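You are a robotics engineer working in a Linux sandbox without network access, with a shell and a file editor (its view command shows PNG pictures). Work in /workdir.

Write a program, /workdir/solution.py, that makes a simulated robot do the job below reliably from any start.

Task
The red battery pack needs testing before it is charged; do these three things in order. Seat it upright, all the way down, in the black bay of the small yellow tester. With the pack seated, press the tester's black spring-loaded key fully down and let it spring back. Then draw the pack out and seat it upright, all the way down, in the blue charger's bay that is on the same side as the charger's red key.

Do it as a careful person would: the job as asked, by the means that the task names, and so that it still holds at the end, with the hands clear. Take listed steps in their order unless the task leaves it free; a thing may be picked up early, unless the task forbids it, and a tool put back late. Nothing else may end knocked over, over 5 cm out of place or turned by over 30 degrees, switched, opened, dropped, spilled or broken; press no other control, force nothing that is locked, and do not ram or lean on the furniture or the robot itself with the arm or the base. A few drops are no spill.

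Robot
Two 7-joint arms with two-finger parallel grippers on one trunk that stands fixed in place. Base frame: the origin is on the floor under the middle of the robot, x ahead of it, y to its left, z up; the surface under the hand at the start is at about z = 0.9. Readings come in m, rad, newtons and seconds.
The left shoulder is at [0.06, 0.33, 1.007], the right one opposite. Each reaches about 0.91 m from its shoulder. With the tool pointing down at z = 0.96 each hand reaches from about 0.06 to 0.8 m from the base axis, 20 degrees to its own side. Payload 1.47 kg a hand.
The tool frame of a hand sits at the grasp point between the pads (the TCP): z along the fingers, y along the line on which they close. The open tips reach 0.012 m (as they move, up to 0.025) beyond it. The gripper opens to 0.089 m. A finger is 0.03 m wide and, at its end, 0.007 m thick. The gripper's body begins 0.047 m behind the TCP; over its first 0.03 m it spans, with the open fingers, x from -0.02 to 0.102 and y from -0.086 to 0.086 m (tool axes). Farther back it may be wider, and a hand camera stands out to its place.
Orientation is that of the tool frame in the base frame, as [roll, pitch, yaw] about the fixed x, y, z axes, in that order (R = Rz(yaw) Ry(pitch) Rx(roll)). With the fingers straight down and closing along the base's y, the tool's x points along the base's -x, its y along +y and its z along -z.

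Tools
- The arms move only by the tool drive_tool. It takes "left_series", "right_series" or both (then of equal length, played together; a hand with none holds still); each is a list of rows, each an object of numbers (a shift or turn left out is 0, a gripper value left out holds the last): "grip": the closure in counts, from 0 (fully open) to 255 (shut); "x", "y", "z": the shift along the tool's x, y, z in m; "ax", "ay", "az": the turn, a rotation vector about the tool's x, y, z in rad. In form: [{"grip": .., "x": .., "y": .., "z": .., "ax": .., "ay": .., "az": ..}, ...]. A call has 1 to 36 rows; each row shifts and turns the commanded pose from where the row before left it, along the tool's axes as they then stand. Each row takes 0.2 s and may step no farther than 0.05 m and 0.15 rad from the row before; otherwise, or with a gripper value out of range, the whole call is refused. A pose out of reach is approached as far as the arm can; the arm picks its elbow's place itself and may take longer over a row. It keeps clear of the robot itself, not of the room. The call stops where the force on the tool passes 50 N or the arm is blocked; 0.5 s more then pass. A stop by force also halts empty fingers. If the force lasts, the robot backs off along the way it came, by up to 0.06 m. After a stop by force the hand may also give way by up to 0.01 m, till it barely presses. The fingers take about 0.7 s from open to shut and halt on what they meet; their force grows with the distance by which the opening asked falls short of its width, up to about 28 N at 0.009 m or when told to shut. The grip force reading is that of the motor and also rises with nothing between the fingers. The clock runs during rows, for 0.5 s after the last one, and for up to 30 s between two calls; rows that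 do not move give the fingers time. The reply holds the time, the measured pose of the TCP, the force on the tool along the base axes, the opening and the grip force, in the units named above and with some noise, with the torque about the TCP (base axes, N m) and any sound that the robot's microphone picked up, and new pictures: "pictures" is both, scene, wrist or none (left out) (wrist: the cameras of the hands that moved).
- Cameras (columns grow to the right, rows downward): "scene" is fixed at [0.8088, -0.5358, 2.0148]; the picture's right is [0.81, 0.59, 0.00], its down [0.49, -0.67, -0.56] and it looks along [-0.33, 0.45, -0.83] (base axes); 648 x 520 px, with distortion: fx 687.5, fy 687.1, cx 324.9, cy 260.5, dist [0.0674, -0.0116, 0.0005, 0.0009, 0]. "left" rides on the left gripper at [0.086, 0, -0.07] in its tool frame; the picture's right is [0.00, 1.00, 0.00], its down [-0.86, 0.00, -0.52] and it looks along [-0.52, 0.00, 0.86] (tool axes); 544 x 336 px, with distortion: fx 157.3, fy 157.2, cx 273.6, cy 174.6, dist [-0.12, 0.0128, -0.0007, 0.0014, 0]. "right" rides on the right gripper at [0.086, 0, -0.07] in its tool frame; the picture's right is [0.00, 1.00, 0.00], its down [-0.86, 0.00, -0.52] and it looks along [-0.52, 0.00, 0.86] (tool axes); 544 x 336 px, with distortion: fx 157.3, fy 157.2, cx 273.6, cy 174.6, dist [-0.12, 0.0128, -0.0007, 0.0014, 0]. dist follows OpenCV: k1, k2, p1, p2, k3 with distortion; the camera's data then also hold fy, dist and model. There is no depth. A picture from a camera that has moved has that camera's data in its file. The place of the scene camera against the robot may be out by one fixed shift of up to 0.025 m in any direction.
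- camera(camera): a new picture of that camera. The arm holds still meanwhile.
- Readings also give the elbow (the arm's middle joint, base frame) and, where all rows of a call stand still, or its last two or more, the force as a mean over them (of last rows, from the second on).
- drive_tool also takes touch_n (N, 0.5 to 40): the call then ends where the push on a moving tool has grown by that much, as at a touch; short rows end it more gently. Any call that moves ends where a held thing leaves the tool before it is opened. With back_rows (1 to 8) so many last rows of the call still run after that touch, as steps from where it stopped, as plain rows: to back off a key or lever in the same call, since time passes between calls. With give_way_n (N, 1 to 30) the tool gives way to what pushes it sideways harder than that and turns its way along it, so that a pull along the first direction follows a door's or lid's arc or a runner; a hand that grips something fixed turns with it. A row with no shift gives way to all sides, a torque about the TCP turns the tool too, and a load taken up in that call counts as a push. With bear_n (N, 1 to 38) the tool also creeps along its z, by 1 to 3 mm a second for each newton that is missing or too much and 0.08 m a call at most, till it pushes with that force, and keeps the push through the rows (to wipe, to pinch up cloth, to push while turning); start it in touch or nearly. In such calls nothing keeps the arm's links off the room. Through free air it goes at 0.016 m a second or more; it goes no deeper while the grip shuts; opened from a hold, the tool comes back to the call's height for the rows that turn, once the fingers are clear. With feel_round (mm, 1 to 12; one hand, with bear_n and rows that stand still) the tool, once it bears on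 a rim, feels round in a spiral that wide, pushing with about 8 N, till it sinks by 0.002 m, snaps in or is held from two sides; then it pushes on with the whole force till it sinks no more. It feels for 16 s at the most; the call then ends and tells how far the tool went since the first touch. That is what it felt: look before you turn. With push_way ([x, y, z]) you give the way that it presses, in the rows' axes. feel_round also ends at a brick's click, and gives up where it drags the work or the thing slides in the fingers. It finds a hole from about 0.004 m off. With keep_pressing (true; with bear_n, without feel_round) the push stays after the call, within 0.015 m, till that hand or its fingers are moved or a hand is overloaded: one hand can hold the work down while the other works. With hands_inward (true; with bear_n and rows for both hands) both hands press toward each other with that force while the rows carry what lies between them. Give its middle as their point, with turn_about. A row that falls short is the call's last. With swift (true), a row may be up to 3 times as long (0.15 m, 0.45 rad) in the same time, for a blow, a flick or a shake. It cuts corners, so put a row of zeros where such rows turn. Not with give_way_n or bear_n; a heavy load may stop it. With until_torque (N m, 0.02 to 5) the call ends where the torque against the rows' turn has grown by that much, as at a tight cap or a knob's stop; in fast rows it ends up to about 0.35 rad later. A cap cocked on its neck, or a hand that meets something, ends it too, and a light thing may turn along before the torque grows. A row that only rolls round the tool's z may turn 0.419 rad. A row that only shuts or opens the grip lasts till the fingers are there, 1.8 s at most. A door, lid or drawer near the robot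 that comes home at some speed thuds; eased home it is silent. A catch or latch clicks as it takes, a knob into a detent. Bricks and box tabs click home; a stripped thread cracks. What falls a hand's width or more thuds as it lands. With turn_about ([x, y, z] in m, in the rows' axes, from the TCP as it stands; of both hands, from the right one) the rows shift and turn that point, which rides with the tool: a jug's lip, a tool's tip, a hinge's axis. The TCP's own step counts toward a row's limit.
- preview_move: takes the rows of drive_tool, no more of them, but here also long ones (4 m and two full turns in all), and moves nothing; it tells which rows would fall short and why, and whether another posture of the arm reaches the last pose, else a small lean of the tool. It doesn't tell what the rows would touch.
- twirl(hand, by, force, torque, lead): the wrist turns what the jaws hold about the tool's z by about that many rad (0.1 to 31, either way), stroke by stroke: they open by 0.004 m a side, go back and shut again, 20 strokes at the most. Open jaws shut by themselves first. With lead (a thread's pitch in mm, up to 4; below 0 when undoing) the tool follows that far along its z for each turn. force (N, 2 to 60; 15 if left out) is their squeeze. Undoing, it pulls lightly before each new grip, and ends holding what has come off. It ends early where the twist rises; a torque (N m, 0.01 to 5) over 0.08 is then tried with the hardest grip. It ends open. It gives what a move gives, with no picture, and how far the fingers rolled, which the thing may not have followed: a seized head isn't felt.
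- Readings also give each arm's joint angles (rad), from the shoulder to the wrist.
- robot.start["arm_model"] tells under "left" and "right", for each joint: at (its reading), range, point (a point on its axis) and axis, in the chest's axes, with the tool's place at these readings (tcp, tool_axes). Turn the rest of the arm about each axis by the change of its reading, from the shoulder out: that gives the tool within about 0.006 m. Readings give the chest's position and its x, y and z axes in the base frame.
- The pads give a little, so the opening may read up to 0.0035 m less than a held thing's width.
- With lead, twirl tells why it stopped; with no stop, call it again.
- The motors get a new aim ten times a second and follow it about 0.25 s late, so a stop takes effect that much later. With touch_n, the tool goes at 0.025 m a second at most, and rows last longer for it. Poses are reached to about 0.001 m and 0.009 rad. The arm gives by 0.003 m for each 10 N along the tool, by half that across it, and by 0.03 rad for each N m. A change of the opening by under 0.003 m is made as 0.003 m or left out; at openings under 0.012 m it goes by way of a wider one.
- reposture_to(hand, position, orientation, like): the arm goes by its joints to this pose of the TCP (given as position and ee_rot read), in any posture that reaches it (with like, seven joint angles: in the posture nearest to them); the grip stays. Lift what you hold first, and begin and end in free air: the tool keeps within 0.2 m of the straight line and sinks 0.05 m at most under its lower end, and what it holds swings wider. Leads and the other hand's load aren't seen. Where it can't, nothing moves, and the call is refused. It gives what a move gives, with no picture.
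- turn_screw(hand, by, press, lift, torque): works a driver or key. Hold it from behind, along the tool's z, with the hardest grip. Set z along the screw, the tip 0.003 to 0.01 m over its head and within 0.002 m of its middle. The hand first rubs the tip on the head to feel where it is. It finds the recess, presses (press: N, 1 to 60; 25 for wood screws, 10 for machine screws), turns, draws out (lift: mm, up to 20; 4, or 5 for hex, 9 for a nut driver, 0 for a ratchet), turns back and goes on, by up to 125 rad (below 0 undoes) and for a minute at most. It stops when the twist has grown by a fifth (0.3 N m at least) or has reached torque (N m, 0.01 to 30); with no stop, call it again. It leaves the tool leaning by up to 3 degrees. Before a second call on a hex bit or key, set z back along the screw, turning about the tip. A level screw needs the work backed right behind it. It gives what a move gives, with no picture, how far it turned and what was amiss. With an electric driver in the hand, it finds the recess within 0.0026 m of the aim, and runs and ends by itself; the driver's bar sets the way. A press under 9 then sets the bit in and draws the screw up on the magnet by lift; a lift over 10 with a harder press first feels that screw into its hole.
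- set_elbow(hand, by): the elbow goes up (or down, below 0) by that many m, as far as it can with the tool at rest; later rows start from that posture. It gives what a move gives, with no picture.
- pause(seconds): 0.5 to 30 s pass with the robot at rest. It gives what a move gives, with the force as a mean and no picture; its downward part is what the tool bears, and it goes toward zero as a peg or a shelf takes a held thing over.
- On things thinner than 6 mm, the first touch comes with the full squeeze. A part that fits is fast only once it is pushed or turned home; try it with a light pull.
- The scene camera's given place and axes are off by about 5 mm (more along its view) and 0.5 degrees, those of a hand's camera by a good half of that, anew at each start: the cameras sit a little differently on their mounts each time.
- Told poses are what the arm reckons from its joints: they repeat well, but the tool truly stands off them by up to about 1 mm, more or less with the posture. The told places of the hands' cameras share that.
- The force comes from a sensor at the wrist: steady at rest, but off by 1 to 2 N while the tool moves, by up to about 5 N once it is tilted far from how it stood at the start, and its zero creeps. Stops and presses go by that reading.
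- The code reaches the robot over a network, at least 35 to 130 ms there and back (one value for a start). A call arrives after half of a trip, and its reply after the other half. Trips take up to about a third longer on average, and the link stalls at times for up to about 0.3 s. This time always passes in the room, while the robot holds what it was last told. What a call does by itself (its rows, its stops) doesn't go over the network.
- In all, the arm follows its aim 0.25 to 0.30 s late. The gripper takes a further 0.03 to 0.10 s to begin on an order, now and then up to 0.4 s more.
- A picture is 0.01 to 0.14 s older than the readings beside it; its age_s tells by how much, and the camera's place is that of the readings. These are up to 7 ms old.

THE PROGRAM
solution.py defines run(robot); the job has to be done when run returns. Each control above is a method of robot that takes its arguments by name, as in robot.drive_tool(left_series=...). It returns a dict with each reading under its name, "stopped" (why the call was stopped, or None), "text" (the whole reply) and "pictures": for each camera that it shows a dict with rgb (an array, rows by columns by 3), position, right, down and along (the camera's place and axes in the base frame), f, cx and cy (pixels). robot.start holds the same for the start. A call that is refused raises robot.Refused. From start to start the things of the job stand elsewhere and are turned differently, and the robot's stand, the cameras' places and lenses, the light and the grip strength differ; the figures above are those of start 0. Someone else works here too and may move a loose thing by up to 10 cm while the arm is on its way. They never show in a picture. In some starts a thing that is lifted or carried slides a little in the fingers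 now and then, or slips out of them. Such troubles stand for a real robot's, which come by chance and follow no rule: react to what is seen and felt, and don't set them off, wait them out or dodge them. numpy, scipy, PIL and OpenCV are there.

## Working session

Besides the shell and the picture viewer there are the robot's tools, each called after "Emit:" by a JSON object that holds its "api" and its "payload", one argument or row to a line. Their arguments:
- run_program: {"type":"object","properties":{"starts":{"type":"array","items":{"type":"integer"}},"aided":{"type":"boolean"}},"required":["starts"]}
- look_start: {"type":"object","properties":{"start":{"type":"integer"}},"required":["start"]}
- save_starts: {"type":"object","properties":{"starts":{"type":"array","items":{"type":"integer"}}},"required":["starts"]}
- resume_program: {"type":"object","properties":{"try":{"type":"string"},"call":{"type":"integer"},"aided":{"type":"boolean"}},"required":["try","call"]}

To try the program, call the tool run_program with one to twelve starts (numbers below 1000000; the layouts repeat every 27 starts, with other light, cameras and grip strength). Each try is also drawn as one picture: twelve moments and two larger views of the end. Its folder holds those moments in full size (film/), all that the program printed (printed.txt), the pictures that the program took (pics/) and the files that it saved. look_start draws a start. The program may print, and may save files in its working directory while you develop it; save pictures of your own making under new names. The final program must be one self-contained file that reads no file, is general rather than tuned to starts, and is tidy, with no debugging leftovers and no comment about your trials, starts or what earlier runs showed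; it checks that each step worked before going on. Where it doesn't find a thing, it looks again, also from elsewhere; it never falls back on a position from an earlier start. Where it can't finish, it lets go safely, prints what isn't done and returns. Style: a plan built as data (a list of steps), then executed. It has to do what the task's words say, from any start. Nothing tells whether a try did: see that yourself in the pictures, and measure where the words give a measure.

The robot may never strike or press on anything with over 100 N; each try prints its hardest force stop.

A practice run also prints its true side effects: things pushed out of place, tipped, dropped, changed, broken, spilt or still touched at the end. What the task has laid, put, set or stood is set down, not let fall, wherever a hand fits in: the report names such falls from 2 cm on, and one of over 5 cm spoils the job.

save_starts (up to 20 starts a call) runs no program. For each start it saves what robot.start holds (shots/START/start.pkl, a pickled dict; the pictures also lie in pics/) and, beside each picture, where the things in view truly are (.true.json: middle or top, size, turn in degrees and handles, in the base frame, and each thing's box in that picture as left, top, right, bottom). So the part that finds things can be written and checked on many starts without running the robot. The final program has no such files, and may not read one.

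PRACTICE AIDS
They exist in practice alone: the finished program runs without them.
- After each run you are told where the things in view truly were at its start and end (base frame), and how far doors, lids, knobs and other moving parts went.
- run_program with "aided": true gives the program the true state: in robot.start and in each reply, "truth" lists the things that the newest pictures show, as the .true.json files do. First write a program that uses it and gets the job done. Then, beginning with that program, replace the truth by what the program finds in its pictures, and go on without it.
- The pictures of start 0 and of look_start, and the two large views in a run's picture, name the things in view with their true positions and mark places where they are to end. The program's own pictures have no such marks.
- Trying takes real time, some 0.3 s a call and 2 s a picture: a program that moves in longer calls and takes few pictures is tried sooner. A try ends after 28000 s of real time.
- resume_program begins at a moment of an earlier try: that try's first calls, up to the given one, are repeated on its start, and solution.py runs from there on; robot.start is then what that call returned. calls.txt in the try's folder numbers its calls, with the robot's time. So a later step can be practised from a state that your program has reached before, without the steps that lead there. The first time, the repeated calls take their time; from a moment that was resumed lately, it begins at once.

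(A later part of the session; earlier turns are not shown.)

```bash
cd /workdir && ls && ls runs && cat runs/008_start0/notes.txt | cut -c1-220 | head -200
```

```text
build.sh
dev
pics
runs
shots
solution.py
src
start0
003_start5
004_start5
005_start5
006_start0
006_start1
006_start2
007_start14
007_start17
007_start18
007_start19
007_start20
007_start22
007_start23
007_start3
007_start4
007_start6
007_start7
007_start9
008_start0
[3 7.2] survey>withdraw>fly l [ 480.   150.7 1120.4] F [0.5, 0.0, -0.1] w 0.0889 q7 0.597  
[4 7.9] survey>grip l [ 479.8  150.3 1120.4] F [0.5, -0.3, -0.1] w 0.0889 q7 0.595  
[6 14.9] survey>withdraw>fly r [ 480.9 -150.2 1120.2] F [0.0, 0.0, 0.2] w 0.0889 q7 0.443  
[7 15.7] survey>grip r [ 480.8 -149.9 1120.4] F [-0.1, -0.1, 0.1] w 0.0889 q7 0.44  
[8 16.7] survey>look l [ 479.8  150.4 1120.4] F [0.5, -0.2, -0.2] w 0.0889 q7 0.595  
[9 17.7] survey>look r [ 480.8 -149.9 1120.4] F [0.1, 0.0, -0.1] w 0.0889 q7 0.44  
[9 17.7]     search tester True [0.78 0.23 0.22] [564.3  49.8 899.3] -0.1 lean 0.0 
[9 17.7]     search charger True [0.71 0.4  0.32] [719.8  55.3 899. ] 0.1 lean 0.0 
[9 17.7]     track pack True [0.79] [ 339.8 -106.   931.9] 36.8 lean 0.0  ('TRUE', [0.34, -0.106, 0.932], 127.0, 0)
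[9 17.7]     search pack True [0.79] [ 339.8 -106.   931.9] 36.8 lean 0.0  ('TRUE', [0.34, -0.106, 0.932], 127.0, 0)
[11 24.4] seat>fetch>use>withdraw>fly l [ 299.   419.  1179.4] F [0.0, -0.1, -0.1] w 0.0889 q7 0.002  
[14 27.3] seat>fetch>study_pack>fly>fly r [ 339.5 -105.9 1064. ] F [0.0, 0.1, -0.1] w 0.0889 q7 -0.049  
[15 30.1] seat>fetch>study_pack>feel>move r [ 339.4 -105.9 1010.7] F [0.0, 0.2, -0.2] w 0.0889 q7 -0.056  
[16 31.1] seat>fetch>study_pack>look r [ 339.4 -106.1 1010.9] F [0.1, -0.4, 0.1] w 0.0889 q7 -0.056  
[16 31.1]     track pack True [0.99] [ 340.1 -105.6  932.2] 37.6 lean 0.0  ('TRUE', [0.34, -0.106, 0.932], 127.0, 0)
[20 39.5] seat>fetch>take>fly>fly r [ 341.9 -103.9 1065. ] F [0.2, -0.1, -0.1] w 0.0889 q7 2.99  
[21 40.7] seat>fetch>take>grip r [ 341.8 -103.9 1064.9] F [0.2, 0.0, -0.3] w 0.0488 q7 2.988  
[22 41.6] seat>fetch>take>look_at>look r [ 341.8 -103.9 1064.9] F [0.2, 0.0, -0.2] w 0.0488 q7 2.988  
[22 41.6]     track pack True [0.65] [ 340.2 -106.2  931.9] -142.0 lean 0.0  ('TRUE', [0.34, -0.106, 0.932], 127.0, 0)
[23 42.4] seat>fetch>take>move r [ 342.5 -105.1 1065. ] F [0.1, 0.1, -0.2] w 0.0488 q7 2.964  
[24 47.4] seat>fetch>take>feel>move r [ 342.  -105.3  954.8] F [-0.1, -0.1, 0.1] w 0.0488 q7 2.724  
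[25 48.4] seat>fetch>take>look_at>look r [ 342.  -105.2  954.9] F [0.0, 0.0, -0.1] w 0.0488 q7 2.724  
[25 48.4]     track pack True [0.76] [ 340.  -106.1  932.5] -142.5 lean 0.0  ('TRUE', [0.34, -0.106, 0.932], 127.0, 0)
[26 49.4] seat>fetch>take>settle>feel>move r [ 341.7 -104.9  957.2] F [0.1, -0.1, -0.2] w 0.0488 q7 2.731  
[27 50.5] seat>fetch>take>grip r [ 341.7 -104.9  957.2] F [0.4, -0.3, 0.0] w 0.0339 q7 2.731  
[28 52.3] seat>fetch>take>rise>move r [ 341.1 -104.7 1065.2] F [0.0, 0.0, -0.9] w 0.0339 q7 2.752  
[29 53.2] seat>fetch>take>look_at_hold>look r [ 341.2 -104.7 1065. ] F [0.0, -0.1, -0.8] w 0.0339 q7 2.752  
[29 53.2]     track_held pack True [0.76 0.74 0.74] [ 339.9 -105.9 1040.2] -142.6 lean 0.6 slid [-0.3 -0.1  0.6] ('TRUE', [0.34, -0.106, 1.04], 127.0, 0)
[31 58.4] seat>insert>fly>fly r [ 515.4   63.2 1064. ] F [-0.1, 0.4, -0.8] w 0.0339 q7 0.757  
[32 59.4] seat>insert>look>look_at_hold>look r [ 515.6   62.9 1064.7] F [-0.3, -0.2, -0.6] w 0.0339 q7 0.761  
[32 59.4]     track_held pack True [0.62 0.61 0.6 ] [ 516.9   62.9 1040.7] 0.1 lean 1.8 slid [-1.1  0.8  2.4] ('TRUE', [0.518, 0.063, 1.039], -90.0, 1)
[32 59.4]     track tester True [0.77] [564.4  50.5 899.7] 0.5 lean 0.0 
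[34 61.0] seat>insert>fly>fly r [ 575.4   62.9 1064.1] F [-0.1, 0.2, -0.1] w 0.0339 q7 0.606  
[35 62.0] seat>insert>look>look_at_hold>look r [ 575.9   62.5 1063.7] F [-0.2, 0.2, -0.8] w 0.0339 q7 0.606  
[35 62.0]     track_held pack True [0.86 0.85 0.84] [ 578.5   62.6 1038.7] 0.5 lean 2.2 slid [-0.4 -0.4 -0.2] ('TRUE', [0.579, 0.063, 1.039], -90.0, 2)
[35 62.0]     track tester True [1.] [565.3  49.8 899.9] 0.1 lean 0.0 
[36 64.3] seat>insert>feel>move r [ 577.9   61.7 1027.2] F [-0.2, -0.1, -0.5] w 0.0339 q7 0.59  
[37 65.2] seat>insert>look>look_at_hold>look r [ 578.    61.7 1027.6] F [0.0, -0.1, -0.6] w 0.0339 q7 0.59  
[37 65.2]     track_held pack True [0.81 0.81 0.81] [ 579.9   61.8 1002.5] 0.1 lean 0.5 slid [-0.3 -0.4 -0.2] ('TRUE', [0.58, 0.062, 1.003], -90.0, 0)
[37 65.2]     track tester True [0.81] [565.1  50.  899.9] 0.7 lean 0.0 
[38 66.8] seat>insert>feel>move r [ 577.9   62.5 1020.3] F [0.1, -0.1, -0.9] w 0.0339 q7 0.578  
[39 67.6] seat>insert>settle>feel>move r [ 576.4   62.5 1020.3] F [0.1, 0.2, -0.8] w 0.0339 q7 0.567  
[40 68.3] seat>insert>settle>feel>move r [ 577.4   61.5 1020. ] F [0.1, 0.2, -0.7] w 0.0339 q7 0.578  
[41 69.1] seat>insert>settle>feel>move r [ 577.3   61.6 1019.8] F [0.1, 0.0, -0.8] w 0.0339 q7 0.578  
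[42 69.8] seat>insert>settle>feel>move r [ 577.4   62.9 1020.5] F [-0.1, -0.3, -0.7] w 0.0339 q7 0.572  
[43 73.8] seat>insert>feel>move r [577.4  62.9 994.2] F [0.2, 0.2, 0.5] w 0.0339 q7 0.583  stopped in row 17 (right hand): the force on the tool changed by as mu
[44 74.8] seat>release>grip r [577.3  62.8 994.1] F [-0.1, 0.2, -0.1] w 0.0499 q7 0.583  
[45 76.2] seat>release>rise>move r [ 577.1   62.5 1064.6] F [0.1, 0.1, -0.3] w 0.0499 q7 0.564  
[46 77.1] seat>check_seated>look_at>look r [ 576.9   62.7 1064.9] F [0.0, 0.2, 0.2] w 0.0499 q7 0.564  
[46 77.1]     track tester True [0.79] [565.3  50.  900.1] 0.3 lean 0.0 
[46 77.1]     track pack True [1.] [579.   63.1 969.1] 2.0 lean 0.3  ('TRUE', [0.579, 0.063, 0.969], -90.0, 0)
[48 82.2] press_key>use>withdraw>fly r [ 300.  -420.7 1180.2] F [0.0, 0.1, -0.3] w 0.0499 q7 0.564  
[51 87.0] press_key>fly>fly l [ 546.2   28.3 1065. ] F [0.7, 0.1, -0.4] w 0.0889 q7 0.504  
[52 89.2] press_key>grip l [ 545.7   28.4 1064.9] F [0.5, -0.1, -0.2] w 0.0 q7 0.504  
[53 90.1] press_key>check_seated>look_at>look l [ 546.4   27.9 1064.9] F [0.7, -0.2, -0.1] w 0.0 q7 0.504  
[53 90.1]     track tester True [0.88] [564.2  50.7 899.9] 0.0 lean 0.0 
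[53 90.1]     track pack True [1.] [578.3  65.  963.7] 0.4 lean 0.1  ('TRUE', [0.579, 0.063, 0.969], -90.0, 0)
[54 91.0] clear_hands l [ 546.4   27.9 1065. ] F [0.7, -0.1, 0.0] w 0.0 q7 0.504  
[55 91.7] clear_hands>rise>move l [ 546.4   28.  1064.9] F [0.8, -0.3, 0.0] w 0.0 q7 0.504  
[57 94.0] clear_hands>withdraw>fly l [ 479.8  150.5 1119.5] F [0.6, -0.5, -0.3] w 0.0 q7 0.618  
[58 95.5] survey>grip l [ 479.9  150.4 1119.7] F [0.7, -0.3, -0.2] w 0.0889 q7 0.618  
[60 98.7] survey>withdraw>fly r [ 479.2 -149.6 1119.8] F [0.0, 0.2, 0.1] w 0.0499 q7 1.012  
[61 99.9] survey>grip r [ 479.2 -150.  1119.7] F [0.2, 0.4, 0.0] w 0.0889 q7 1.009  
[62 100.9] survey>look l [ 479.9  150.5 1119.7] F [0.7, -0.2, -0.1] w 0.0889 q7 0.618  
[63 101.9] survey>look r [ 479.2 -149.9 1119.6] F [0.0, 0.1, 0.2] w 0.0889 q7 1.009  
[63 101.9]     search tester True [0.68 0.25 0.11] [564.1  50.5 899.6] -0.1 lean 0.0 
[63 101.9]     search charger True [0.71 0.46 0.43] [719.4  56.1 898.9] 0.1 lean 0.0 
[63 101.9]     track pack True [0.8] [578.2  62.5 968.3] -0.3 lean 0.0  ('TRUE', [0.579, 0.063, 0.969], -90.0, 0)
[63 101.9]     search pack True [0.8] [578.2  62.5 968.3] -0.3 lean 0.0  ('TRUE', [0.579, 0.063, 0.969], -90.0, 0)
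[65 108.7] press_key>use>withdraw>fly r [ 299.9 -419.8 1180. ] F [0.1, 0.0, -0.3] w 0.0889 q7 0.559  
[68 110.7] press_key>fly>fly l [ 545.4   28.7 1064.1] F [0.7, 0.1, -0.5] w 0.0889 q7 0.496  
[69 112.0] press_key>grip l [ 546.4   28.8 1065. ] F [0.8, -0.3, -0.5] w 0.0 q7 0.494  
[70 113.0] press_key>check_seated>look_at>look l [ 546.3   28.8 1065. ] F [0.7, -0.2, -0.5] w 0.0 q7 0.494  
[70 113.0]     track tester True [0.85] [564.3  50.8 900. ] -0.0 lean 0.0 
[70 113.0]     track pack True [1.] [578.4  64.8 964.8] 0.3 lean 0.1  ('TRUE', [0.579, 0.063, 0.969], -90.0, 0)
[71 113.9] press_key>move l [ 545.    29.2 1064.7] F [0.6, -0.2, -0.3] w 0.0 q7 0.496  
[72 118.3] press_key>feel>move l [546.9  29.3 971. ] F [0.8, -0.2, -0.3] w 0.0 q7 0.613  
[73 119.0] press_key>settle>feel>move l [545.5  28.4 971.6] F [0.7, -0.2, -0.4] w 0.0 q7 0.614  
[74 119.8] press_key>settle>feel>move l [544.8  29.4 971.7] F [0.5, -0.2, -0.2] w 0.0 q7 0.618  
[75 120.6] press_key>settle>feel>move l [545.4  28.7 970.3] F [0.7, -0.2, -0.2] w 0.0 q7 0.6  
[76 122.7] press_key>move l [546.1  28.7 963. ] F [0.6, -0.5, 1.4] w 0.0 q7 0.632 click stopped in row 8 (left hand): the force on the tool changed by as much
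[77 123.9] press_key>move l [545.9  28.6 962.3] F [-0.4, 0.6, 4.8] w 0.0 q7 0.635  
[78 125.1] press_key>move l [545.9  28.6 962.1] F [-1.9, 1.6, 8.4] w 0.0 q7 0.639  
[79 126.2] press_key>move l [545.9  28.6 962. ] F [-3.4, 2.9, 12.3] w 0.0 q7 0.642  
[80 128.0] press_key>move l [546.3  29.1 973.3] F [0.6, -0.4, -0.7] w 0.0 q7 0.609  
[81 129.6] press_key>rise>move l [ 546.1   29.4 1065.2] F [0.6, -0.3, -0.5] w 0.0 q7 0.49  
[82 130.5] press_key>check_seated>look_at>look l [ 546.3   29.4 1064.8] F [0.7, -0.1, -0.4] w 0.0 q7 0.492  
[82 130.5]     track tester True [0.87] [564.2  50.9 899.9] 0.1 lean 0.0 
[82 130.5]     track pack True [0.98] [578.3  65.  964.1] 0.4 lean 0.1  ('TRUE', [0.579, 0.063, 0.969], -90.0, 0)
[83 131.4] clear_hands l [ 546.3   29.4 1064.9] F [0.6, -0.2, -0.4] w 0.0 q7 0.492  
[84 132.1] clear_hands>rise>move l [ 546.3   29.5 1064.9] F [0.7, -0.2, -0.5] w 0.0 q7 0.492  
[86 135.1] clear_hands>withdraw>fly l [ 479.5  148.4 1120.4] F [0.8, 0.1, -0.3] w 0.0 q7 0.614  
[87 137.2] survey>grip l [ 479.7  149.8 1120.3] F [0.6, 0.0, -0.1] w 0.0889 q7 0.611  
[89 140.2] survey>withdraw>fly r [ 480.2 -149.9 1120.2] F [-0.1, 0.2, 0.0] w 0.0889 q7 1.012  
[90 141.0] survey>grip r [ 479.9 -150.  1120.2] F [-0.1, 0.0, 0.2] w 0.0889 q7 1.014  
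[91 142.0] survey>look l [ 479.5  149.7 1120.4] F [0.5, 0.1, -0.4] w 0.0889 q7 0.613  
[92 143.0] survey>look r [ 479.9 -150.  1120.2] F [0.0, 0.0, 0.2] w 0.0889 q7 1.014  
[92 143.0]     search tester True [0.65 0.25 0.12] [564.1  50.6 899.4] 0.1 lean 0.0 
[92 143.0]     search charger True [0.73 0.47 0.44] [719.4  56.3 898.7] 0.1 lean 0.0 
[92 143.0]     track pack True [0.75] [578.3  62.3 968.3] -0.7 lean 0.0  ('TRUE', [0.579, 0.063, 0.969], -90.0, 0)
[92 143.0]     search pack True [0.75] [578.3  62.3 968.3] -0.7 lean 0.0  ('TRUE', [0.579, 0.063, 0.969], -90.0, 0)
[94 150.3] press_key>use>withdraw>fly r [ 300.5 -421.1 1178.6] F [0.4, -0.3, 0.1] w 0.0889 q7 0.557  
[97 152.1] press_key>fly>fly l [ 545.4   28.  1064.9] F [0.4, -0.5, -0.2] w 0.0889 q7 0.496  
[98 153.5] press_key>grip l [ 545.2   28.5 1064.8] F [0.6, -0.1, -0.4] w 0.0 q7 0.496  
[99 154.5] press_key>check_seated>look_at>look l [ 545.2   28.5 1064.9] F [0.6, -0.2, -0.5] w 0.0 q7 0.496  
[99 154.5]     track tester True [0.87] [564.2  50.8 899.9] -0.0 lean 0.0 
[99 154.5]     track pack True [1.] [578.3  64.7 964.7] 0.1 lean 0.1  ('TRUE', [0.579, 0.063, 0.969], -90.0, 0)
[100 155.3] press_key>move l [ 546.3   29.1 1065. ] F [0.6, 0.0, -0.6] w 0.0 q7 0.492  
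[101 159.7] press_key>feel>move l [544.   30.1 972.2] F [0.5, -0.3, -0.2] w 0.0 q7 0.62  
[102 160.7] press_key>settle>feel>move l [545.7  28.  971.1] F [0.3, -0.2, -0.4] w 0.0 q7 0.621  
[103 161.4] press_key>settle>feel>move l [545.8  29.7 971.1] F [0.6, -0.4, -0.3] w 0.0 q7 0.621  
[104 162.2] press_key>settle>feel>move l [544.8  29.2 972.4] F [0.6, -0.2, -0.5] w 0.0 q7 0.607  
[105 162.9] press_key>settle>feel>move l [546.3  28.6 971. ] F [0.3, -0.2, -0.2] w 0.0 q7 0.621  
[106 165.1] press_key>move l [545.7  28.9 963. ] F [0.6, -0.2, 1.4] w 0.0 q7 0.649 click stopped in row 8 (left hand): the force on the tool changed by as much
[107 166.3] press_key>move l [545.6  28.8 962.3] F [-0.6, 0.9, 4.8] w 0.0 q7 0.634  
[108 167.4] press_key>move l [545.6  28.8 962.1] F [-2.2, 2.2, 8.8] w 0.0 q7 0.637  
[109 169.2] press_key>move l [545.7  28.6 976.8] F [0.7, -0.5, -0.4] w 0.0 q7 0.604  
[110 170.8] press_key>rise>move l [ 545.    29.1 1064.3] F [0.6, -0.2, -0.5] w 0.0 q7 0.489  
[111 171.7] press_key>check_seated>look_at>look l [ 545.3   29.2 1064.5] F [0.6, -0.3, -0.3] w 0.0 q7 0.489  
[111 171.7]     track tester True [0.83] [564.1  50.6 899.9] 0.0 lean 0.0 
[111 171.7]     track pack True [1.] [578.3  64.6 964.8] 0.3 lean 0.2  ('TRUE', [0.579, 0.063, 0.969], -90.0, 0)
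[115 174.2] seat>fetch>take>fly>fly l [ 576.7   62.3 1065.4] F [0.4, -0.1, -0.4] w 0.0 q7 0.698  
[116 175.3] seat>fetch>take>grip l [ 576.7   62.2 1065.1] F [0.5, -0.1, -0.3] w 0.0491 q7 0.698  
[117 176.3] seat>fetch>take>look_at>look l [ 576.6   62.2 1065.2] F [0.5, -0.2, -0.4] w 0.0491 q7 0.698  
[117 176.3]     track pack True [1.] [578.6  63.5 968.8] 3.1 lean 0.0  ('TRUE', [0.579, 0.063, 0.969], -90.0, 0)
[118 177.3] seat>fetch>take>move l [ 576.5   63.3 1065.3] F [0.5, 0.1, -0.3] w 0.0491 q7 0.761  
[119 180.9] seat>fetch>take>feel>move l [576.1  63.6 994.3] F [0.4, 0.1, -0.1] w 0.0491 q7 0.827  
[120 181.8] seat>fetch>take>look_at>look l [576.1  63.6 994.1] F [0.3, 0.1, -0.1] w 0.0491 q7 0.827  
[120 181.8]     track pack True [0.94] [578.6  63.1 969.1] -0.3 lean 0.0  ('TRUE', [0.579, 0.063, 0.969], -90.0, 0)
[121 182.8] seat>fetch>take>settle>feel>move l [576.3  63.1 993.8] F [0.4, -0.3, -0.3] w 0.0491 q7 0.756  
[122 183.8] seat>fetch>take>grip l [576.3  63.1 993.8] F [0.5, -0.1, -0.2] w 0.0339 q7 0.756  
[123 185.2] seat>fetch>take>rise>move l [ 576.    62.6 1065. ] F [0.5, 0.1, -1.0] w 0.0339 q7 0.684  
[124 186.1] seat>fetch>take>look_at_hold>look l [ 576.2   62.6 1064.6] F [0.4, 0.0, -0.9] w 0.0339 q7 0.684  
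[124 186.1]     track_held pack True [0.96 0.96 0.96] [ 578.    62.7 1038.6] -0.4 lean 0.6 slid [-0.5 -1.3 -0.6] ('TRUE', [0.579, 0.063, 1.04], -90.0, 0)
[126 187.8] seat>insert>fly>fly l [ 666.6   29.9 1065.6] F [0.4, -0.1, -0.5] w 0.0339 q7 0.644  
[127 188.8] seat>insert>look>look_at_hold>look l [ 666.2   30.1 1065.2] F [0.4, 0.1, -0.7] w 0.0339 q7 0.644  
[127 188.8]     track_held pack True [0.91 0.91 0.91] [ 667.8   30.3 1039.4] 0.3 lean 0.2 slid [-0.6 -1.1 -0.3] ('TRUE', [0.669, 0.03, 1.04], -89.0, 0)
[127 188.8]     track charger True [0.61] [718.9  55.6 899.9] 0.3 lean 0.0 
[129 190.4] seat>insert>fly>fly l [ 725.3   29.5 1065.5] F [0.6, -0.1, -1.5] w 0.0339 q7 0.564  
[130 191.4] seat>insert>look>look_at_hold>look l [ 725.2   29.3 1066.1] F [0.1, 0.2, -0.9] w 0.0339 q7 0.562  
[130 191.4]     track_held pack True [0.96 0.96 0.96] [ 727.1   29.5 1040.5] 0.2 lean 0.3 slid [-0.2 -0.9 -0.2] ('TRUE', [0.728, 0.029, 1.041], -89.0, 0)
[130 191.4]     track charger True [0.78] [719.6  55.6 900. ] 0.1 lean 0.0 
[131 193.3] seat>insert>feel>move l [ 725.8   29.7 1037.9] F [0.5, 0.1, -0.9] w 0.0339 q7 0.586  
[132 194.3] seat>insert>look>look_at_hold>look l [ 725.8   29.6 1037.9] F [0.6, 0.0, -0.9] w 0.0339 q7 0.586  
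[132 194.3]     track_held pack True [0.98 0.98 0.98] [ 727.8   29.5 1012.2] 0.2 lean 0.3 slid [-0.2 -1.  -0.2] ('TRUE', [0.728, 0.029, 1.013], -89.0, 0)
[132 194.3]     track charger True [0.87] [719.5  55.6 900.1] 0.2 lean 0.0 
[133 195.8] seat>insert>feel>move l [ 725.7   29.2 1029.9] F [0.3, -0.2, -0.8] w 0.0339 q7 0.592  
[134 196.6] seat>insert>settle>feel>move l [ 725.3   30.3 1031.6] F [0.6, 0.1, -0.6] w 0.0339 q7 0.588  
[135 197.4] seat>insert>settle>feel>move l [ 725.8   29.  1030.8] F [0.5, 0.1, -0.6] w 0.0339 q7 0.592  
[136 198.1] seat>insert>settle>feel>move l [ 725.3   29.8 1030.6] F [0.3, 0.1, -1.1] w 0.0339 q7 0.592  
[137 202.1] seat>insert>feel>move l [ 726.1   29.9 1003.8] F [0.3, 0.0, 0.7] w 0.0339 q7 0.609  stopped in row 17 (left hand): the force on the tool changed by as muc
[138 203.0] seat>release>grip l [ 726.1   30.  1003.6] F [0.3, 0.0, 0.0] w 0.0499 q7 0.609  
[139 204.4] seat>release>rise>move l [ 726.3   29.9 1064.9] F [0.3, 0.0, -0.7] w 0.0499 q7 0.562  
[140 205.4] seat>check_seated>look_at>look l [ 726.3   30.1 1065.1] F [0.4, 0.0, -0.2] w 0.0499 q7 0.564  
[140 205.4]     track charger True [0.73] [719.5  55.5 900.2] 0.2 lean 0.0 
[140 205.4]     track pack True [1.] [728.4  30.1 980.1] 0.7 lean 0.1  ('TRUE', [0.729, 0.03, 0.979], -89.0, 0)
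[141 206.3] clear_hands l [ 726.3   30.1 1065.1] F [0.4, 0.1, -0.3] w 0.0499 q7 0.564  
[142 207.0] clear_hands>rise>move l [ 726.4   30.1 1065.1] F [0.4, 0.0, -0.4] w 0.0499 q7 0.564  
[144 210.2] clear_hands>withdraw>fly l [ 480.8  150.8 1122. ] F [0.6, 0.1, 0.1] w 0.0499 q7 0.581  
```

```bash
cd /workdir && cat src/00_head.py src/10_geometry.py src/20_things.py src/30_pictures.py src/40_search.py
```

```text
"""Test the red battery pack in the yellow tester, then seat it in the blue charger.

The things are found by fitting simple solid models to the cameras' pictures, and the hand cameras
are trued up on their own finger pads. PLAN, at the end, lists the steps. Each step looks before it
acts and checks its result; after a setback the pack is made safe and the step begins anew.
"""

import itertools
from collections import namedtuple

import cv2
import numpy as np
from scipy.spatial.transform import Rotation
# ---------------------------------------------------------------- geometry

MM = 0.001
DEG = np.pi / 180
UP = np.array([0.0, 0.0, 1.0])


def unit(vector):
    return vector / np.maximum(np.linalg.norm(vector, axis=-1, keepdims=True), 1e-12)


def turn(rotvec):
    return Rotation.from_rotvec(np.array(rotvec, float)).as_matrix()


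def frame(position=(0, 0, 0), axes=None):
    """A pose as a 4 x 4 matrix."""
    pose = np.eye(4)
    pose[:3, 3] = position
    if axes is not None:
        pose[:3, :3] = axes
    return pose


def inverse(pose):
    return frame(-pose[:3, :3].T @ pose[:3, 3], pose[:3, :3].T)


def apply(pose, points):
    return np.asarray(points) @ pose[:3, :3].T + pose[:3, 3]


def shifted(pose, shift):
    return frame(pose[:3, 3] + shift, pose[:3, :3])


def raised(pose, height):
    return shifted(pose, height * UP)


def at_least(pose, level):
    """The pose, raised to that level if it lies under it."""
    return raised(pose, max(0.0, level - pose[2, 3]))


def nudged(pose, step):
    """The pose after a shift and a turn (six numbers) in its own axes."""
    return pose @ frame(step[:3], turn(step[3:]))


def step_between(first, second):
    change = inverse(first) @ second
    return np.r_[change[:3, 3], Rotation.from_matrix(change[:3, :3]).as_rotvec()]


def distance(first, second):
    return float(np.linalg.norm(first[:3, 3] - second[:3, 3]))


def angle(first, second):
    return float(np.linalg.norm(step_between(first, second)[3:]))


def standing(position, heading):
    return frame(position, turn(heading * UP))


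def heading_of(pose):
    return float(np.arctan2(-pose[0, 1], pose[1, 1]))


def wrapped(radians):
    return (radians + np.pi) % (2 * np.pi) - np.pi


def lean_of(pose):
    return float(np.arccos(np.clip(pose[2, 2], -1, 1)))


def tool_axes(heading, tilt):
    """Fingers tilted from straight down toward the heading, with the camera on the upper side."""
    return turn(heading * UP) @ turn([0, -tilt, 0]) @ np.diag([1.0, -1.0, -1.0])


QUARTER_TURNS = [frame(axes=np.rint(axes)) for axes in Rotation.create_group("O").as_matrix()]


class Block:
    """A box with rounded upright edges and rounded ends (foot, top); its measures are given in mm."""

    def __init__(self, centre, size, colour=None, corner=0.0, ends=(0.0, 0.0)):
        self.centre = np.array(centre, float) * MM
        self.half = np.array(size, float) * MM / 2
        self.colour = colour
        around = np.linspace(0, np.pi / 2, 5 if corner else 1)
        x, y, z = np.array(size, float) / 2
        quarter = [(x - corner + (corner - end * (1 - np.cos(b))) * np.cos(a),
                    y - corner + (corner - end * (1 - np.cos(b))) * np.sin(a),
                    way * (z - end * (1 - np.sin(b))))
                   for way, end in zip((-1, 1), ends) for a in around
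                   for b in np.linspace(0, np.pi / 2, 3 if end else 1)]
        mirrors = np.array([(1, 1, 1), (-1, 1, 1), (1, -1, 1), (-1, -1, 1)])
        self.vertices = self.centre + (mirrors[:, None] * np.array(quarter)).reshape(-1, 3) * MM

    def gap(self, points):
        """How far the points lie outside (below zero: inside)."""
        over = np.abs(points - self.centre) - self.half
        return np.linalg.norm(np.maximum(over, 0), axis=-1) + np.minimum(over.max(axis=-1), 0)

    def hides(self, eye, points, margin):
        """Whether the block, grown by the margin, stands between the eye and each point."""
        way = points - eye
        way = np.where(np.abs(way) < 1e-9, 1e-9, way)
        low = (self.centre - self.half - margin - eye) / way
        high = (self.centre + self.half + margin - eye) / way
        enter, leave = np.minimum(low, high).max(axis=-1), np.maximum(low, high).min(axis=-1)
        return (enter < leave) & (enter < 1) & (leave > 0)

    def points(self, spacing, inset=0.0):
        """A lattice that fills the block up to the inset."""
        ticks = [np.linspace(-h, h, int(np.ceil(2 * h / spacing)) + 1) for h in np.maximum(self.half - inset, 0)]
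        return self.centre + np.stack(np.meshgrid(*ticks), axis=-1).reshape(-1, 3)
# ---------------------------------------------------------------- the things and the hand
# A shape is a list of blocks. The devices have their origin on the bench under their middle, x from
# their front to their back and z up. The pack has its origin at its middle, the face with its lamp
# toward -x and so its plus pole toward +y, like the bays.

BENCH_Z = 0.9
BAY_DEPTH = 21 * MM
FREE = (100, 100, 100, 60, 60, 60)
RESTING = (100, 100, 0.7, 0.1, 0.1, 100)
PACK = Block((0, 0, 0), (19, 32.8, 64), "red", 1.5, (1, 1))
TESTER_BAY = Block((14, 12, 45.5), (29, 44.4, 25), "dark", 3.7, (0, 3.2))
TESTER_KEY = Block((-18, -22, 35), (12.4, 12.4, 4), "dark", 6.2, (0, 1))
CHARGER_BAYS = [Block((8, y, 55.5), (29, 44.4, 25), "dark", 3.7, (0, 3.2)) for y in (-26, 26)]
SHAPES = {
    "pack": [PACK],
    "tester": [Block((0, 0, 33), (70.2, 75.7, 0), "yellow"), Block((0, 0, 16.5), (70, 76, 33)), TESTER_BAY, TESTER_KEY],
    "charger": [Block((0, 0, 43), (79.5, 107.3, 0), "blue"), Block((0, 0, 21.5), (80, 108, 43)), *CHARGER_BAYS],
}

CAMERA_IN_TOOL = np.array([86, 0, -70]) * MM
OPEN_PADS = [Block((0.3, side * 48.3, -8.3), (29.8, 8, 37.4), "dark", 1, (0, 1)) for side in (-1, 1)]
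PAD_BACKS = [Block((0, side * 57, -18), (31, 20, 42)) for side in (-1, 1)]


def hand_blocks(opening):
    """The hand in its tool frame, with the fingers this far apart."""
    half = opening / MM / 2
    back = 13 * max(0.0, (half - 12) / 32.5) ** 2
    knuckle = 52 + 0.77 * half
    blocks = [Block((0, 0, -63), (50, 104, 34)), Block((0, 0, -170), (78, 104, 180)),
              Block((-44, 0, -100), (26, 36, 42)), Block((91, 0, -82), (34, 30, 34))]
    for side in (-1, 1):
        blocks += [Block((0, side * (half + 3.3), 5 - back), (31, 6.6, 40)),
                   Block((0, side * (half + 9.8), -1 - back), (17, 6.6, 36)),
                   Block((0, side * (half * 0.85 + 13), -32 - back / 2), (27, 24, 34 - back)),
                   Block((0, side * (half + 20 + knuckle) / 2, -50 - back), (13, knuckle - half - 20, 42 + back))]
    return blocks


class Thing:
    """A shape or a camera. Its pose is in the base frame, or in the tool frame of the hand that it rides with,
    and may differ from the first guess by about `spread` (mm and degrees, in its own axes)."""

    def __init__(self, blocks, guess, spread=FREE, hand=None):
        self.blocks, self.hand = blocks, hand
        self.guess = self.pose = guess
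        self.spread = np.array(spread, float) * np.repeat([MM, DEG], 3)
# ---------------------------------------------------------------- pictures

BENCH_HUE = np.array([0.37, -0.50])


def ramp(value, zero, one):
    return np.clip((value - zero) / (one - zero), 0, 1)


def colour_maps(rgb):
    """How much each pixel looks like each colour, with the bench's brown as the reference."""
    soft = cv2.GaussianBlur(rgb, (0, 0), 0.6) + 8
    hue = np.log(soft[..., [0, 2]] / soft[..., 1:2])
    cast, level = np.zeros(2), 100.0
    for reach in (0.2, 0.08):
        brown = (np.linalg.norm(hue - BENCH_HUE - cast, axis=-1) < reach) & (soft[..., 1] > 45)
        if brown.mean() > 0.03:
            cast, level = np.median(hue[brown], axis=0) - BENCH_HUE, np.median(soft[brown][:, 1])
    red, blue = np.moveaxis(hue - cast, -1, 0)
    light = soft.max(axis=-1) / level
    maps = {
        "red": ramp(red, 0.45, 0.65) * ramp(red + blue, 0.0, 0.25) * ramp(red + blue, 1.1, 0.8),
        "yellow": ramp(red + blue, -0.2, -0.4) * ramp(red, 0.0, 0.12),
        "blue": ramp(blue - red, 0.0, 0.16) * ramp(red, -0.55, -0.35),
        "dark": ramp(light, 1.2, 0.8) * ramp(blue - red, 0.25, 0.05) * ramp(blue - red, -0.7, -0.45),
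        "bench": ramp(np.abs(red + blue + 0.13), 0.2, 0.1) * ramp(blue - red, -0.55, -0.7) * ramp(light, 0.4, 0.6),
        "mat": ramp(red, -0.55, -0.7),
    }
    maps = {name: image.astype(np.float32) for name, image in maps.items()}
    maps["red"] = cv2.morphologyEx(maps["red"], cv2.MORPH_CLOSE, np.ones((7, 7)))   # print counts as red
    return maps


def sample(image, pixels):
    """The image's values at these (column, row) places; zero outside it."""
    flat = np.nan_to_num(pixels.reshape(-1, 2), nan=-9.0).clip(-9, 9999).astype(np.float32)
    values = [cv2.remap(image, part[None, :, 0], part[None, :, 1], cv2.INTER_LINEAR)[0]
              for part in np.array_split(flat, len(flat) // 30000 + 1)]
    return np.concatenate(values).reshape(pixels.shape[:-1] + image.shape[2:])


def camera_of(picture, hand=None, tool=None):
    """The camera that took the picture, as a thing whose true place is still to be fitted."""
    axes = np.column_stack([picture["right"], picture["down"], picture["along"]])
    told = frame(picture["position"], Rotation.from_matrix(axes).as_matrix())
    if hand:
        return Thing([], inverse(tool) @ told, (3, 3, 5, 0.25, 0.25, 0.25), hand)
    return Thing([], told, (15, 15, 15, 0.5, 0.5, 0.5))


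class View:
    """One picture, with its camera and with the hands as they stood."""

    def __init__(self, picture, camera, tools, openings):
        self.camera, self.tools = camera, tools
        self.rgb = np.asarray(picture["rgb"], np.float32)
        self.maps = colour_maps(self.rgb)
        self.focal = np.array([picture["f"], picture.get("fy", picture["f"])])
        self.middle = np.array([picture["cx"], picture["cy"]])
        self.lens = np.array(picture.get("dist", np.zeros(5)), float)
        self.hands = [Thing(hand_blocks(openings[side]), frame(), hand=side) for side in tools]

    @property
    def pose(self):
        return self.place(self.camera)

    def place(self, thing):
        return self.tools[thing.hand] @ thing.pose if thing.hand else thing.pose

    def pixels(self, local):
        """Where points given in the camera's axes show; NaN far outside the lens's field."""
        depth = np.maximum(local[..., 2], 1e-4)
        x, y = local[..., 0] / depth, local[..., 1] / depth
        r2 = x * x + y * y
        k1, k2, p1, p2, k3 = self.lens
        scale = np.where(r2 < 5, 1 + r2 * (k1 + r2 * (k2 + r2 * k3)), np.nan)
        bent = np.stack([x * scale + 2 * p1 * x * y + p2 * (r2 + 2 * x * x),
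                         y * scale + p1 * (r2 + 2 * y * y) + 2 * p2 * x * y], axis=-1)
        return bent * self.focal + self.middle

    def project(self, points):
        return self.pixels(apply(inverse(self.pose), points))

    def shows(self, points, covers, border=4):
        """Whether each point is in the picture and clear of the covering things."""
        pixels = np.nan_to_num(self.project(points), nan=-9.0)
        seen = ((pixels > border) & (pixels < np.array(self.rgb.shape[1::-1]) - 1 - border)).all(axis=-1)
        for cover in covers:
            back = inverse(self.place(cover))
            eye, local = apply(back, self.pose[:3, 3]), apply(back, points)
            for block in cover.blocks:
                if block.gap(eye) > 12 * MM:
                    seen &= ~block.hides(eye, local, 1.5 * MM)
        return seen

    def outline(self, block, pose):
        """Points round a block's silhouette: in the thing's frame, as pixels, and their outward normals."""
        to_camera = inverse(self.pose) @ pose
        local = apply(to_camera, block.vertices)
        if local[:, 2].min() < 0.02:
            return np.zeros((0, 3)), np.zeros((0, 2)), np.zeros((0, 2))
        flat = local[:, :2] / local[:, 2:] * self.focal
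        ring = cv2.convexHull(flat.astype(np.float32), returnPoints=False)[:, 0]
        ring = np.r_[ring, ring[0]]
        run = np.r_[0, np.cumsum(np.linalg.norm(np.diff(flat[ring], axis=0), axis=1))]
        at = np.linspace(0, run[-1], int(np.clip(run[-1] / 2, 12, 160)), endpoint=False)
        points, ahead = (np.column_stack([np.interp(s, run, column) for column in block.vertices[ring].T])
                         for s in (at, at + 0.05))
        pixels = self.pixels(apply(to_camera, points))
        along = unit(self.pixels(apply(to_camera, ahead)) - pixels)
        return points, pixels, np.column_stack([along[:, 1], -along[:, 0]])

    def crossings(self, colour, pixels, normals, reach):
        """How far along each normal the colour ends, to a fraction of a pixel, and whether it clearly does."""
        def profile(image, offsets):
            return sample(image, pixels[:, None] + offsets[..., None] * normals[:, None])

        ticks = np.arange(-reach - 2.5, reach + 2.6, 0.5)
        share, colours = (cv2.blur(profile(image, ticks[None]), (5, 1)) for image in (self.maps[colour], self.rgb))
        jump = np.linalg.norm(colours[:, 2:-8] - colours[:, 8:-2], axis=2)
        score = jump * share[:, 2:-8] * (1 - 0.9 * share[:, 8:-2])
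        best = (score * (1 - 0.3 * np.abs(ticks[5:-5]) / reach)).argmax(axis=1)
        offsets, sharp = ticks[5:-5][best], score[np.arange(len(best)), best] > 12
        window = np.arange(-2.25, 2.3, 0.5)
        for _ in range(2):
            colours = profile(self.rgb, offsets[:, None] + window)
            outer = colours[:, -2:].mean(axis=1)
            contrast = colours[:, :2].mean(axis=1) - outer
            strength = (contrast ** 2).sum(axis=1) + 1e-6
            inside = ((colours - outer[:, None]) * contrast[:, None]).sum(axis=2) / strength[:, None]
            offsets = offsets + np.clip(inside.clip(-0.2, 1.2).sum(axis=1) * 0.5 - 2.5, -1, 1)
        return offsets, sharp & (strength > 20 ** 2)


class Sighting:
    """The edges of one thing as found in one view."""

    def __init__(self, view, thing, covers):
        self.view, self.thing, self.covers = view, thing, covers
        self.expected = 0
        self.points, self.pixels, self.normals = np.zeros((0, 3)), np.zeros((0, 2)), np.zeros((0, 2))

    def trace(self, reach):
        """Look for each edge within `reach` pixels of where the thing's pose puts it."""
        view, thing = self.view, self.thing
        pose, found, self.expected = view.place(thing), [np.zeros((0, 7))], 0
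        for block in (b for b in thing.blocks if b.colour):
            points, pixels, normals = view.outline(block, pose)
            rest = [b for b in thing.blocks if b is not block and b.colour and b.half[2] > 0]
            covers = [Thing(rest, thing.pose, hand=thing.hand), *self.covers]
            keep = view.shows(apply(pose, points), covers, reach + 4)
            if keep.any():
                self.expected += keep.sum()
                points, pixels, normals = points[keep], pixels[keep], normals[keep]
                offsets, sharp = view.crossings(block.colour, pixels, normals, reach)
                found.append(np.column_stack([points, pixels + offsets[:, None] * normals, normals])[sharp])
        self.points, self.pixels, self.normals = np.split(np.vstack(found), [3, 5], axis=1)

    def misses(self):
        """By how many pixels the thing overlaps each edge, and how a nudge of thing or camera changes that."""
        to_camera = inverse(self.view.pose) @ self.view.place(self.thing)
        local = apply(to_camera, self.points)
        misses = [np.nan_to_num(((self.view.pixels(local + shift) - self.pixels) * self.normals).sum(axis=1), nan=50)
                  for shift in np.vstack([np.zeros(3), 1e-5 * np.eye(3)])]
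        slope = (np.column_stack(misses[1:]) - misses[0][:, None]) / 1e-5
        own = slope @ to_camera[:3, :3]
        return misses[0], {self.thing: np.hstack([own, np.cross(self.points, own)]),
                           self.view.camera: -np.hstack([slope, np.cross(local, slope)])}


def agreement(sightings):
    """The share of the expected edges that lie where the poses put them; little in view counts against it."""
    hits = sum((np.abs(sighting.misses()[0]) < 1.0).sum() for sighting in sightings)
    return hits / max(sum(sighting.expected for sighting in sightings), 30)


def fit(sightings, free, reaches=(8, 6, 4, 2.5, 2)):
    """Move the free things till the outlines lie on the edges in the pictures; returns their agreement."""
    stiffness = np.concatenate([thing.spread for thing in free]) ** -2.0
    for reach in reaches:
        for sighting in sightings:
            sighting.trace(reach)
        for softness in (reach / 2, reach / 3, reach / 4):
            matrix = np.diag(stiffness)
            pull = stiffness * np.concatenate([step_between(thing.guess, thing.pose) for thing in free])
            for sighting in sightings:
                misses, slopes = sighting.misses()
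                slope = np.hstack([slopes.get(thing, np.zeros((len(misses), 6))) for thing in free])
                weighted = slope.T / (1 + (misses / softness) ** 2) / max(1.0, softness) ** 2
                matrix += weighted @ slope
                pull += weighted @ misses
            for thing, step in zip(free, np.linalg.solve(matrix, -pull).reshape(-1, 6)):
                thing.pose = nudged(thing.pose, step)
    return agreement(sightings)
# ---------------------------------------------------------------- searching the bench

CELL = 5 * MM
GRID_CORNER = np.array([0.15, -0.55, BENCH_Z + CELL / 2])
GRID_SHAPE = (171, 221, 24)
GRID = (GRID_CORNER + CELL * np.stack(np.indices(GRID_SHAPE), axis=-1)).astype(np.float32)


def look_up(volume, points):
    cells = np.rint((points - GRID_CORNER) / CELL).astype(int)
    inside = ((cells >= 0) & (cells < GRID_SHAPE)).all(axis=-1)
    return volume[tuple(np.moveaxis(cells * inside[..., None], -1, 0))] * inside


def probes_of(blocks):
    """For each colour, points of the shape that show in it from any side above."""
    probes = {}
    for block in (b for b in blocks if b.colour):
        points = block.points(12 * MM, 3 * MM)
        for other in (b for b in blocks if b.colour not in (None, block.colour) and b.centre[2] > block.centre[2]):
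            points = points[other.gap(points) > 5 * MM]
        probes[block.colour] = np.vstack([probes.get(block.colour, np.zeros((0, 3))), points])
    return probes


def likely_poses(name, views, count=10):
    """Distinct poses in which the thing would have its colours in all the views, the best first."""
    probes = probes_of(SHAPES[name])
    tints = {colour: np.zeros(GRID_SHAPE, np.float32) for colour in probes}
    for view in views:
        pixels = view.project(GRID)
        for colour, tint in tints.items():
            tint += sample(view.maps[colour], pixels) / len(views)

    def likeness(places, axes):
        return np.prod([look_up(tints[colour], places[:, None] + points @ axes.T).mean(axis=1)
                        for colour, points in probes.items()], axis=0)

    headings = [turn(heading * DEG * UP) for heading in range(0, 360, 15)]
    if name == "pack":
        places = GRID.reshape(-1, 3)[np.argpartition(-tints["red"].ravel(), 2500)[:2500]]
        turns = headings[:12] + [axes @ turn(np.array(axis) * lean * DEG) for axis in ((1, 0, 0), (0, 1, 0))
                                 for lean in (90, 60, 30) for axes in headings[:12 if lean == 90 else 24]]
    else:
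        places = GRID[:, :, 0].reshape(-1, 3) - CELL / 2 * UP
        places = places[np.argpartition(-likeness(places, np.eye(3)), 1000)[:1000]]
        turns = headings
    scores = np.array([likeness(places, axes) for axes in turns])
    poses = []
    while len(poses) < count and scores.max() > 0.05:
        best_turn, best_place = np.unravel_index(scores.argmax(), scores.shape)
        poses.append(frame(places[best_place], turns[best_turn]))
        alike = [np.trace(axes.T @ turns[best_turn]) > 1 + 2 * np.cos(40 * DEG) for axes in turns]
        scores[np.ix_(alike, np.linalg.norm(places - places[best_place], axis=1) < 30 * MM)] = 0
    return poses


def aim_scene_camera(view, things):
    """Shift the scene camera so that the things, whose places are known, show in their colours."""
    shifts = np.array(list(itertools.product(np.arange(-40, 41, 3) * MM, repeat=2)))
    shifts = np.column_stack([shifts, np.zeros(len(shifts))])
    score = 0
    for thing in things:
        for colour, points in probes_of(thing.blocks).items():
            local = apply(inverse(view.camera.guess) @ view.place(thing), points)
            score += sample(view.maps[colour], view.pixels(local - shifts[:, None])).mean(axis=1)
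    view.camera.pose = view.camera.guess @ frame(shifts[score.argmax()])


def clutter_heights(views, things):
    """For each column of the grid, how high something unknown may stand there: as high as no view sees past it."""
    clear = np.zeros(GRID_SHAPE, bool)
    for view in views:
        bare = cv2.erode(cv2.medianBlur(np.maximum(view.maps["bench"], view.maps["mat"]), 5), np.ones((2, 2)))
        clear |= sample(bare, view.project(GRID)) > 0.5
    for thing in things:
        for block in thing.blocks:
            clear[(block.gap(apply(inverse(thing.pose), GRID)) < 7 * MM).any(axis=2)] = True
    return BENCH_Z + CELL * np.cumprod(~clear, axis=2).sum(axis=2)


def read_label(view, pose):
    """The pack's pose, turned so that its slot is at the top and its lamp in front; None if the view can't tell."""
    if apply(inverse(pose), view.pose[:3, 3])[0] > 0:
        pose = pose @ standing((0, 0, 0), np.pi)
    strip = Block((-9.5, 0, 23.5), (0, 17, 3)).points(1 * MM)
    ends = [pose, pose @ frame(axes=turn([np.pi, 0, 0]))]
    colours = [sample(view.rgb, view.project(apply(end, strip))) for end in ends]
    darkest = [np.percentile(colour[:, 0], 25) for colour in colours]
    top = int(np.argmin(darkest))
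    if not view.shows(apply(ends[top], strip), view.hands).all() or darkest[top] > 0.75 * darkest[1 - top]:
        return None
    lit = np.percentile(colours[top][:, 1], 95) > 2 * np.percentile(colours[top][:, 1], 50) + 40
    return ends[top] if lit else ends[top] @ standing((0, 0, 0), np.pi)


def red_key_bay(views, charger):
    """The charger's bay on the side of its red key; None if the views don't show the key."""
    red = []
    for bay in CHARGER_BAYS:
        front = apply(charger.pose, Block((-41, 28 * np.sign(bay.centre[1]), 22), (0, 42, 26)).points(2 * MM))
        red.append(max(sample(view.maps["red"], view.project(front)).mean() for view in views))
    return CHARGER_BAYS[int(np.argmax(red))] if max(red) > 0.03 + 3 * min(red) else None
```

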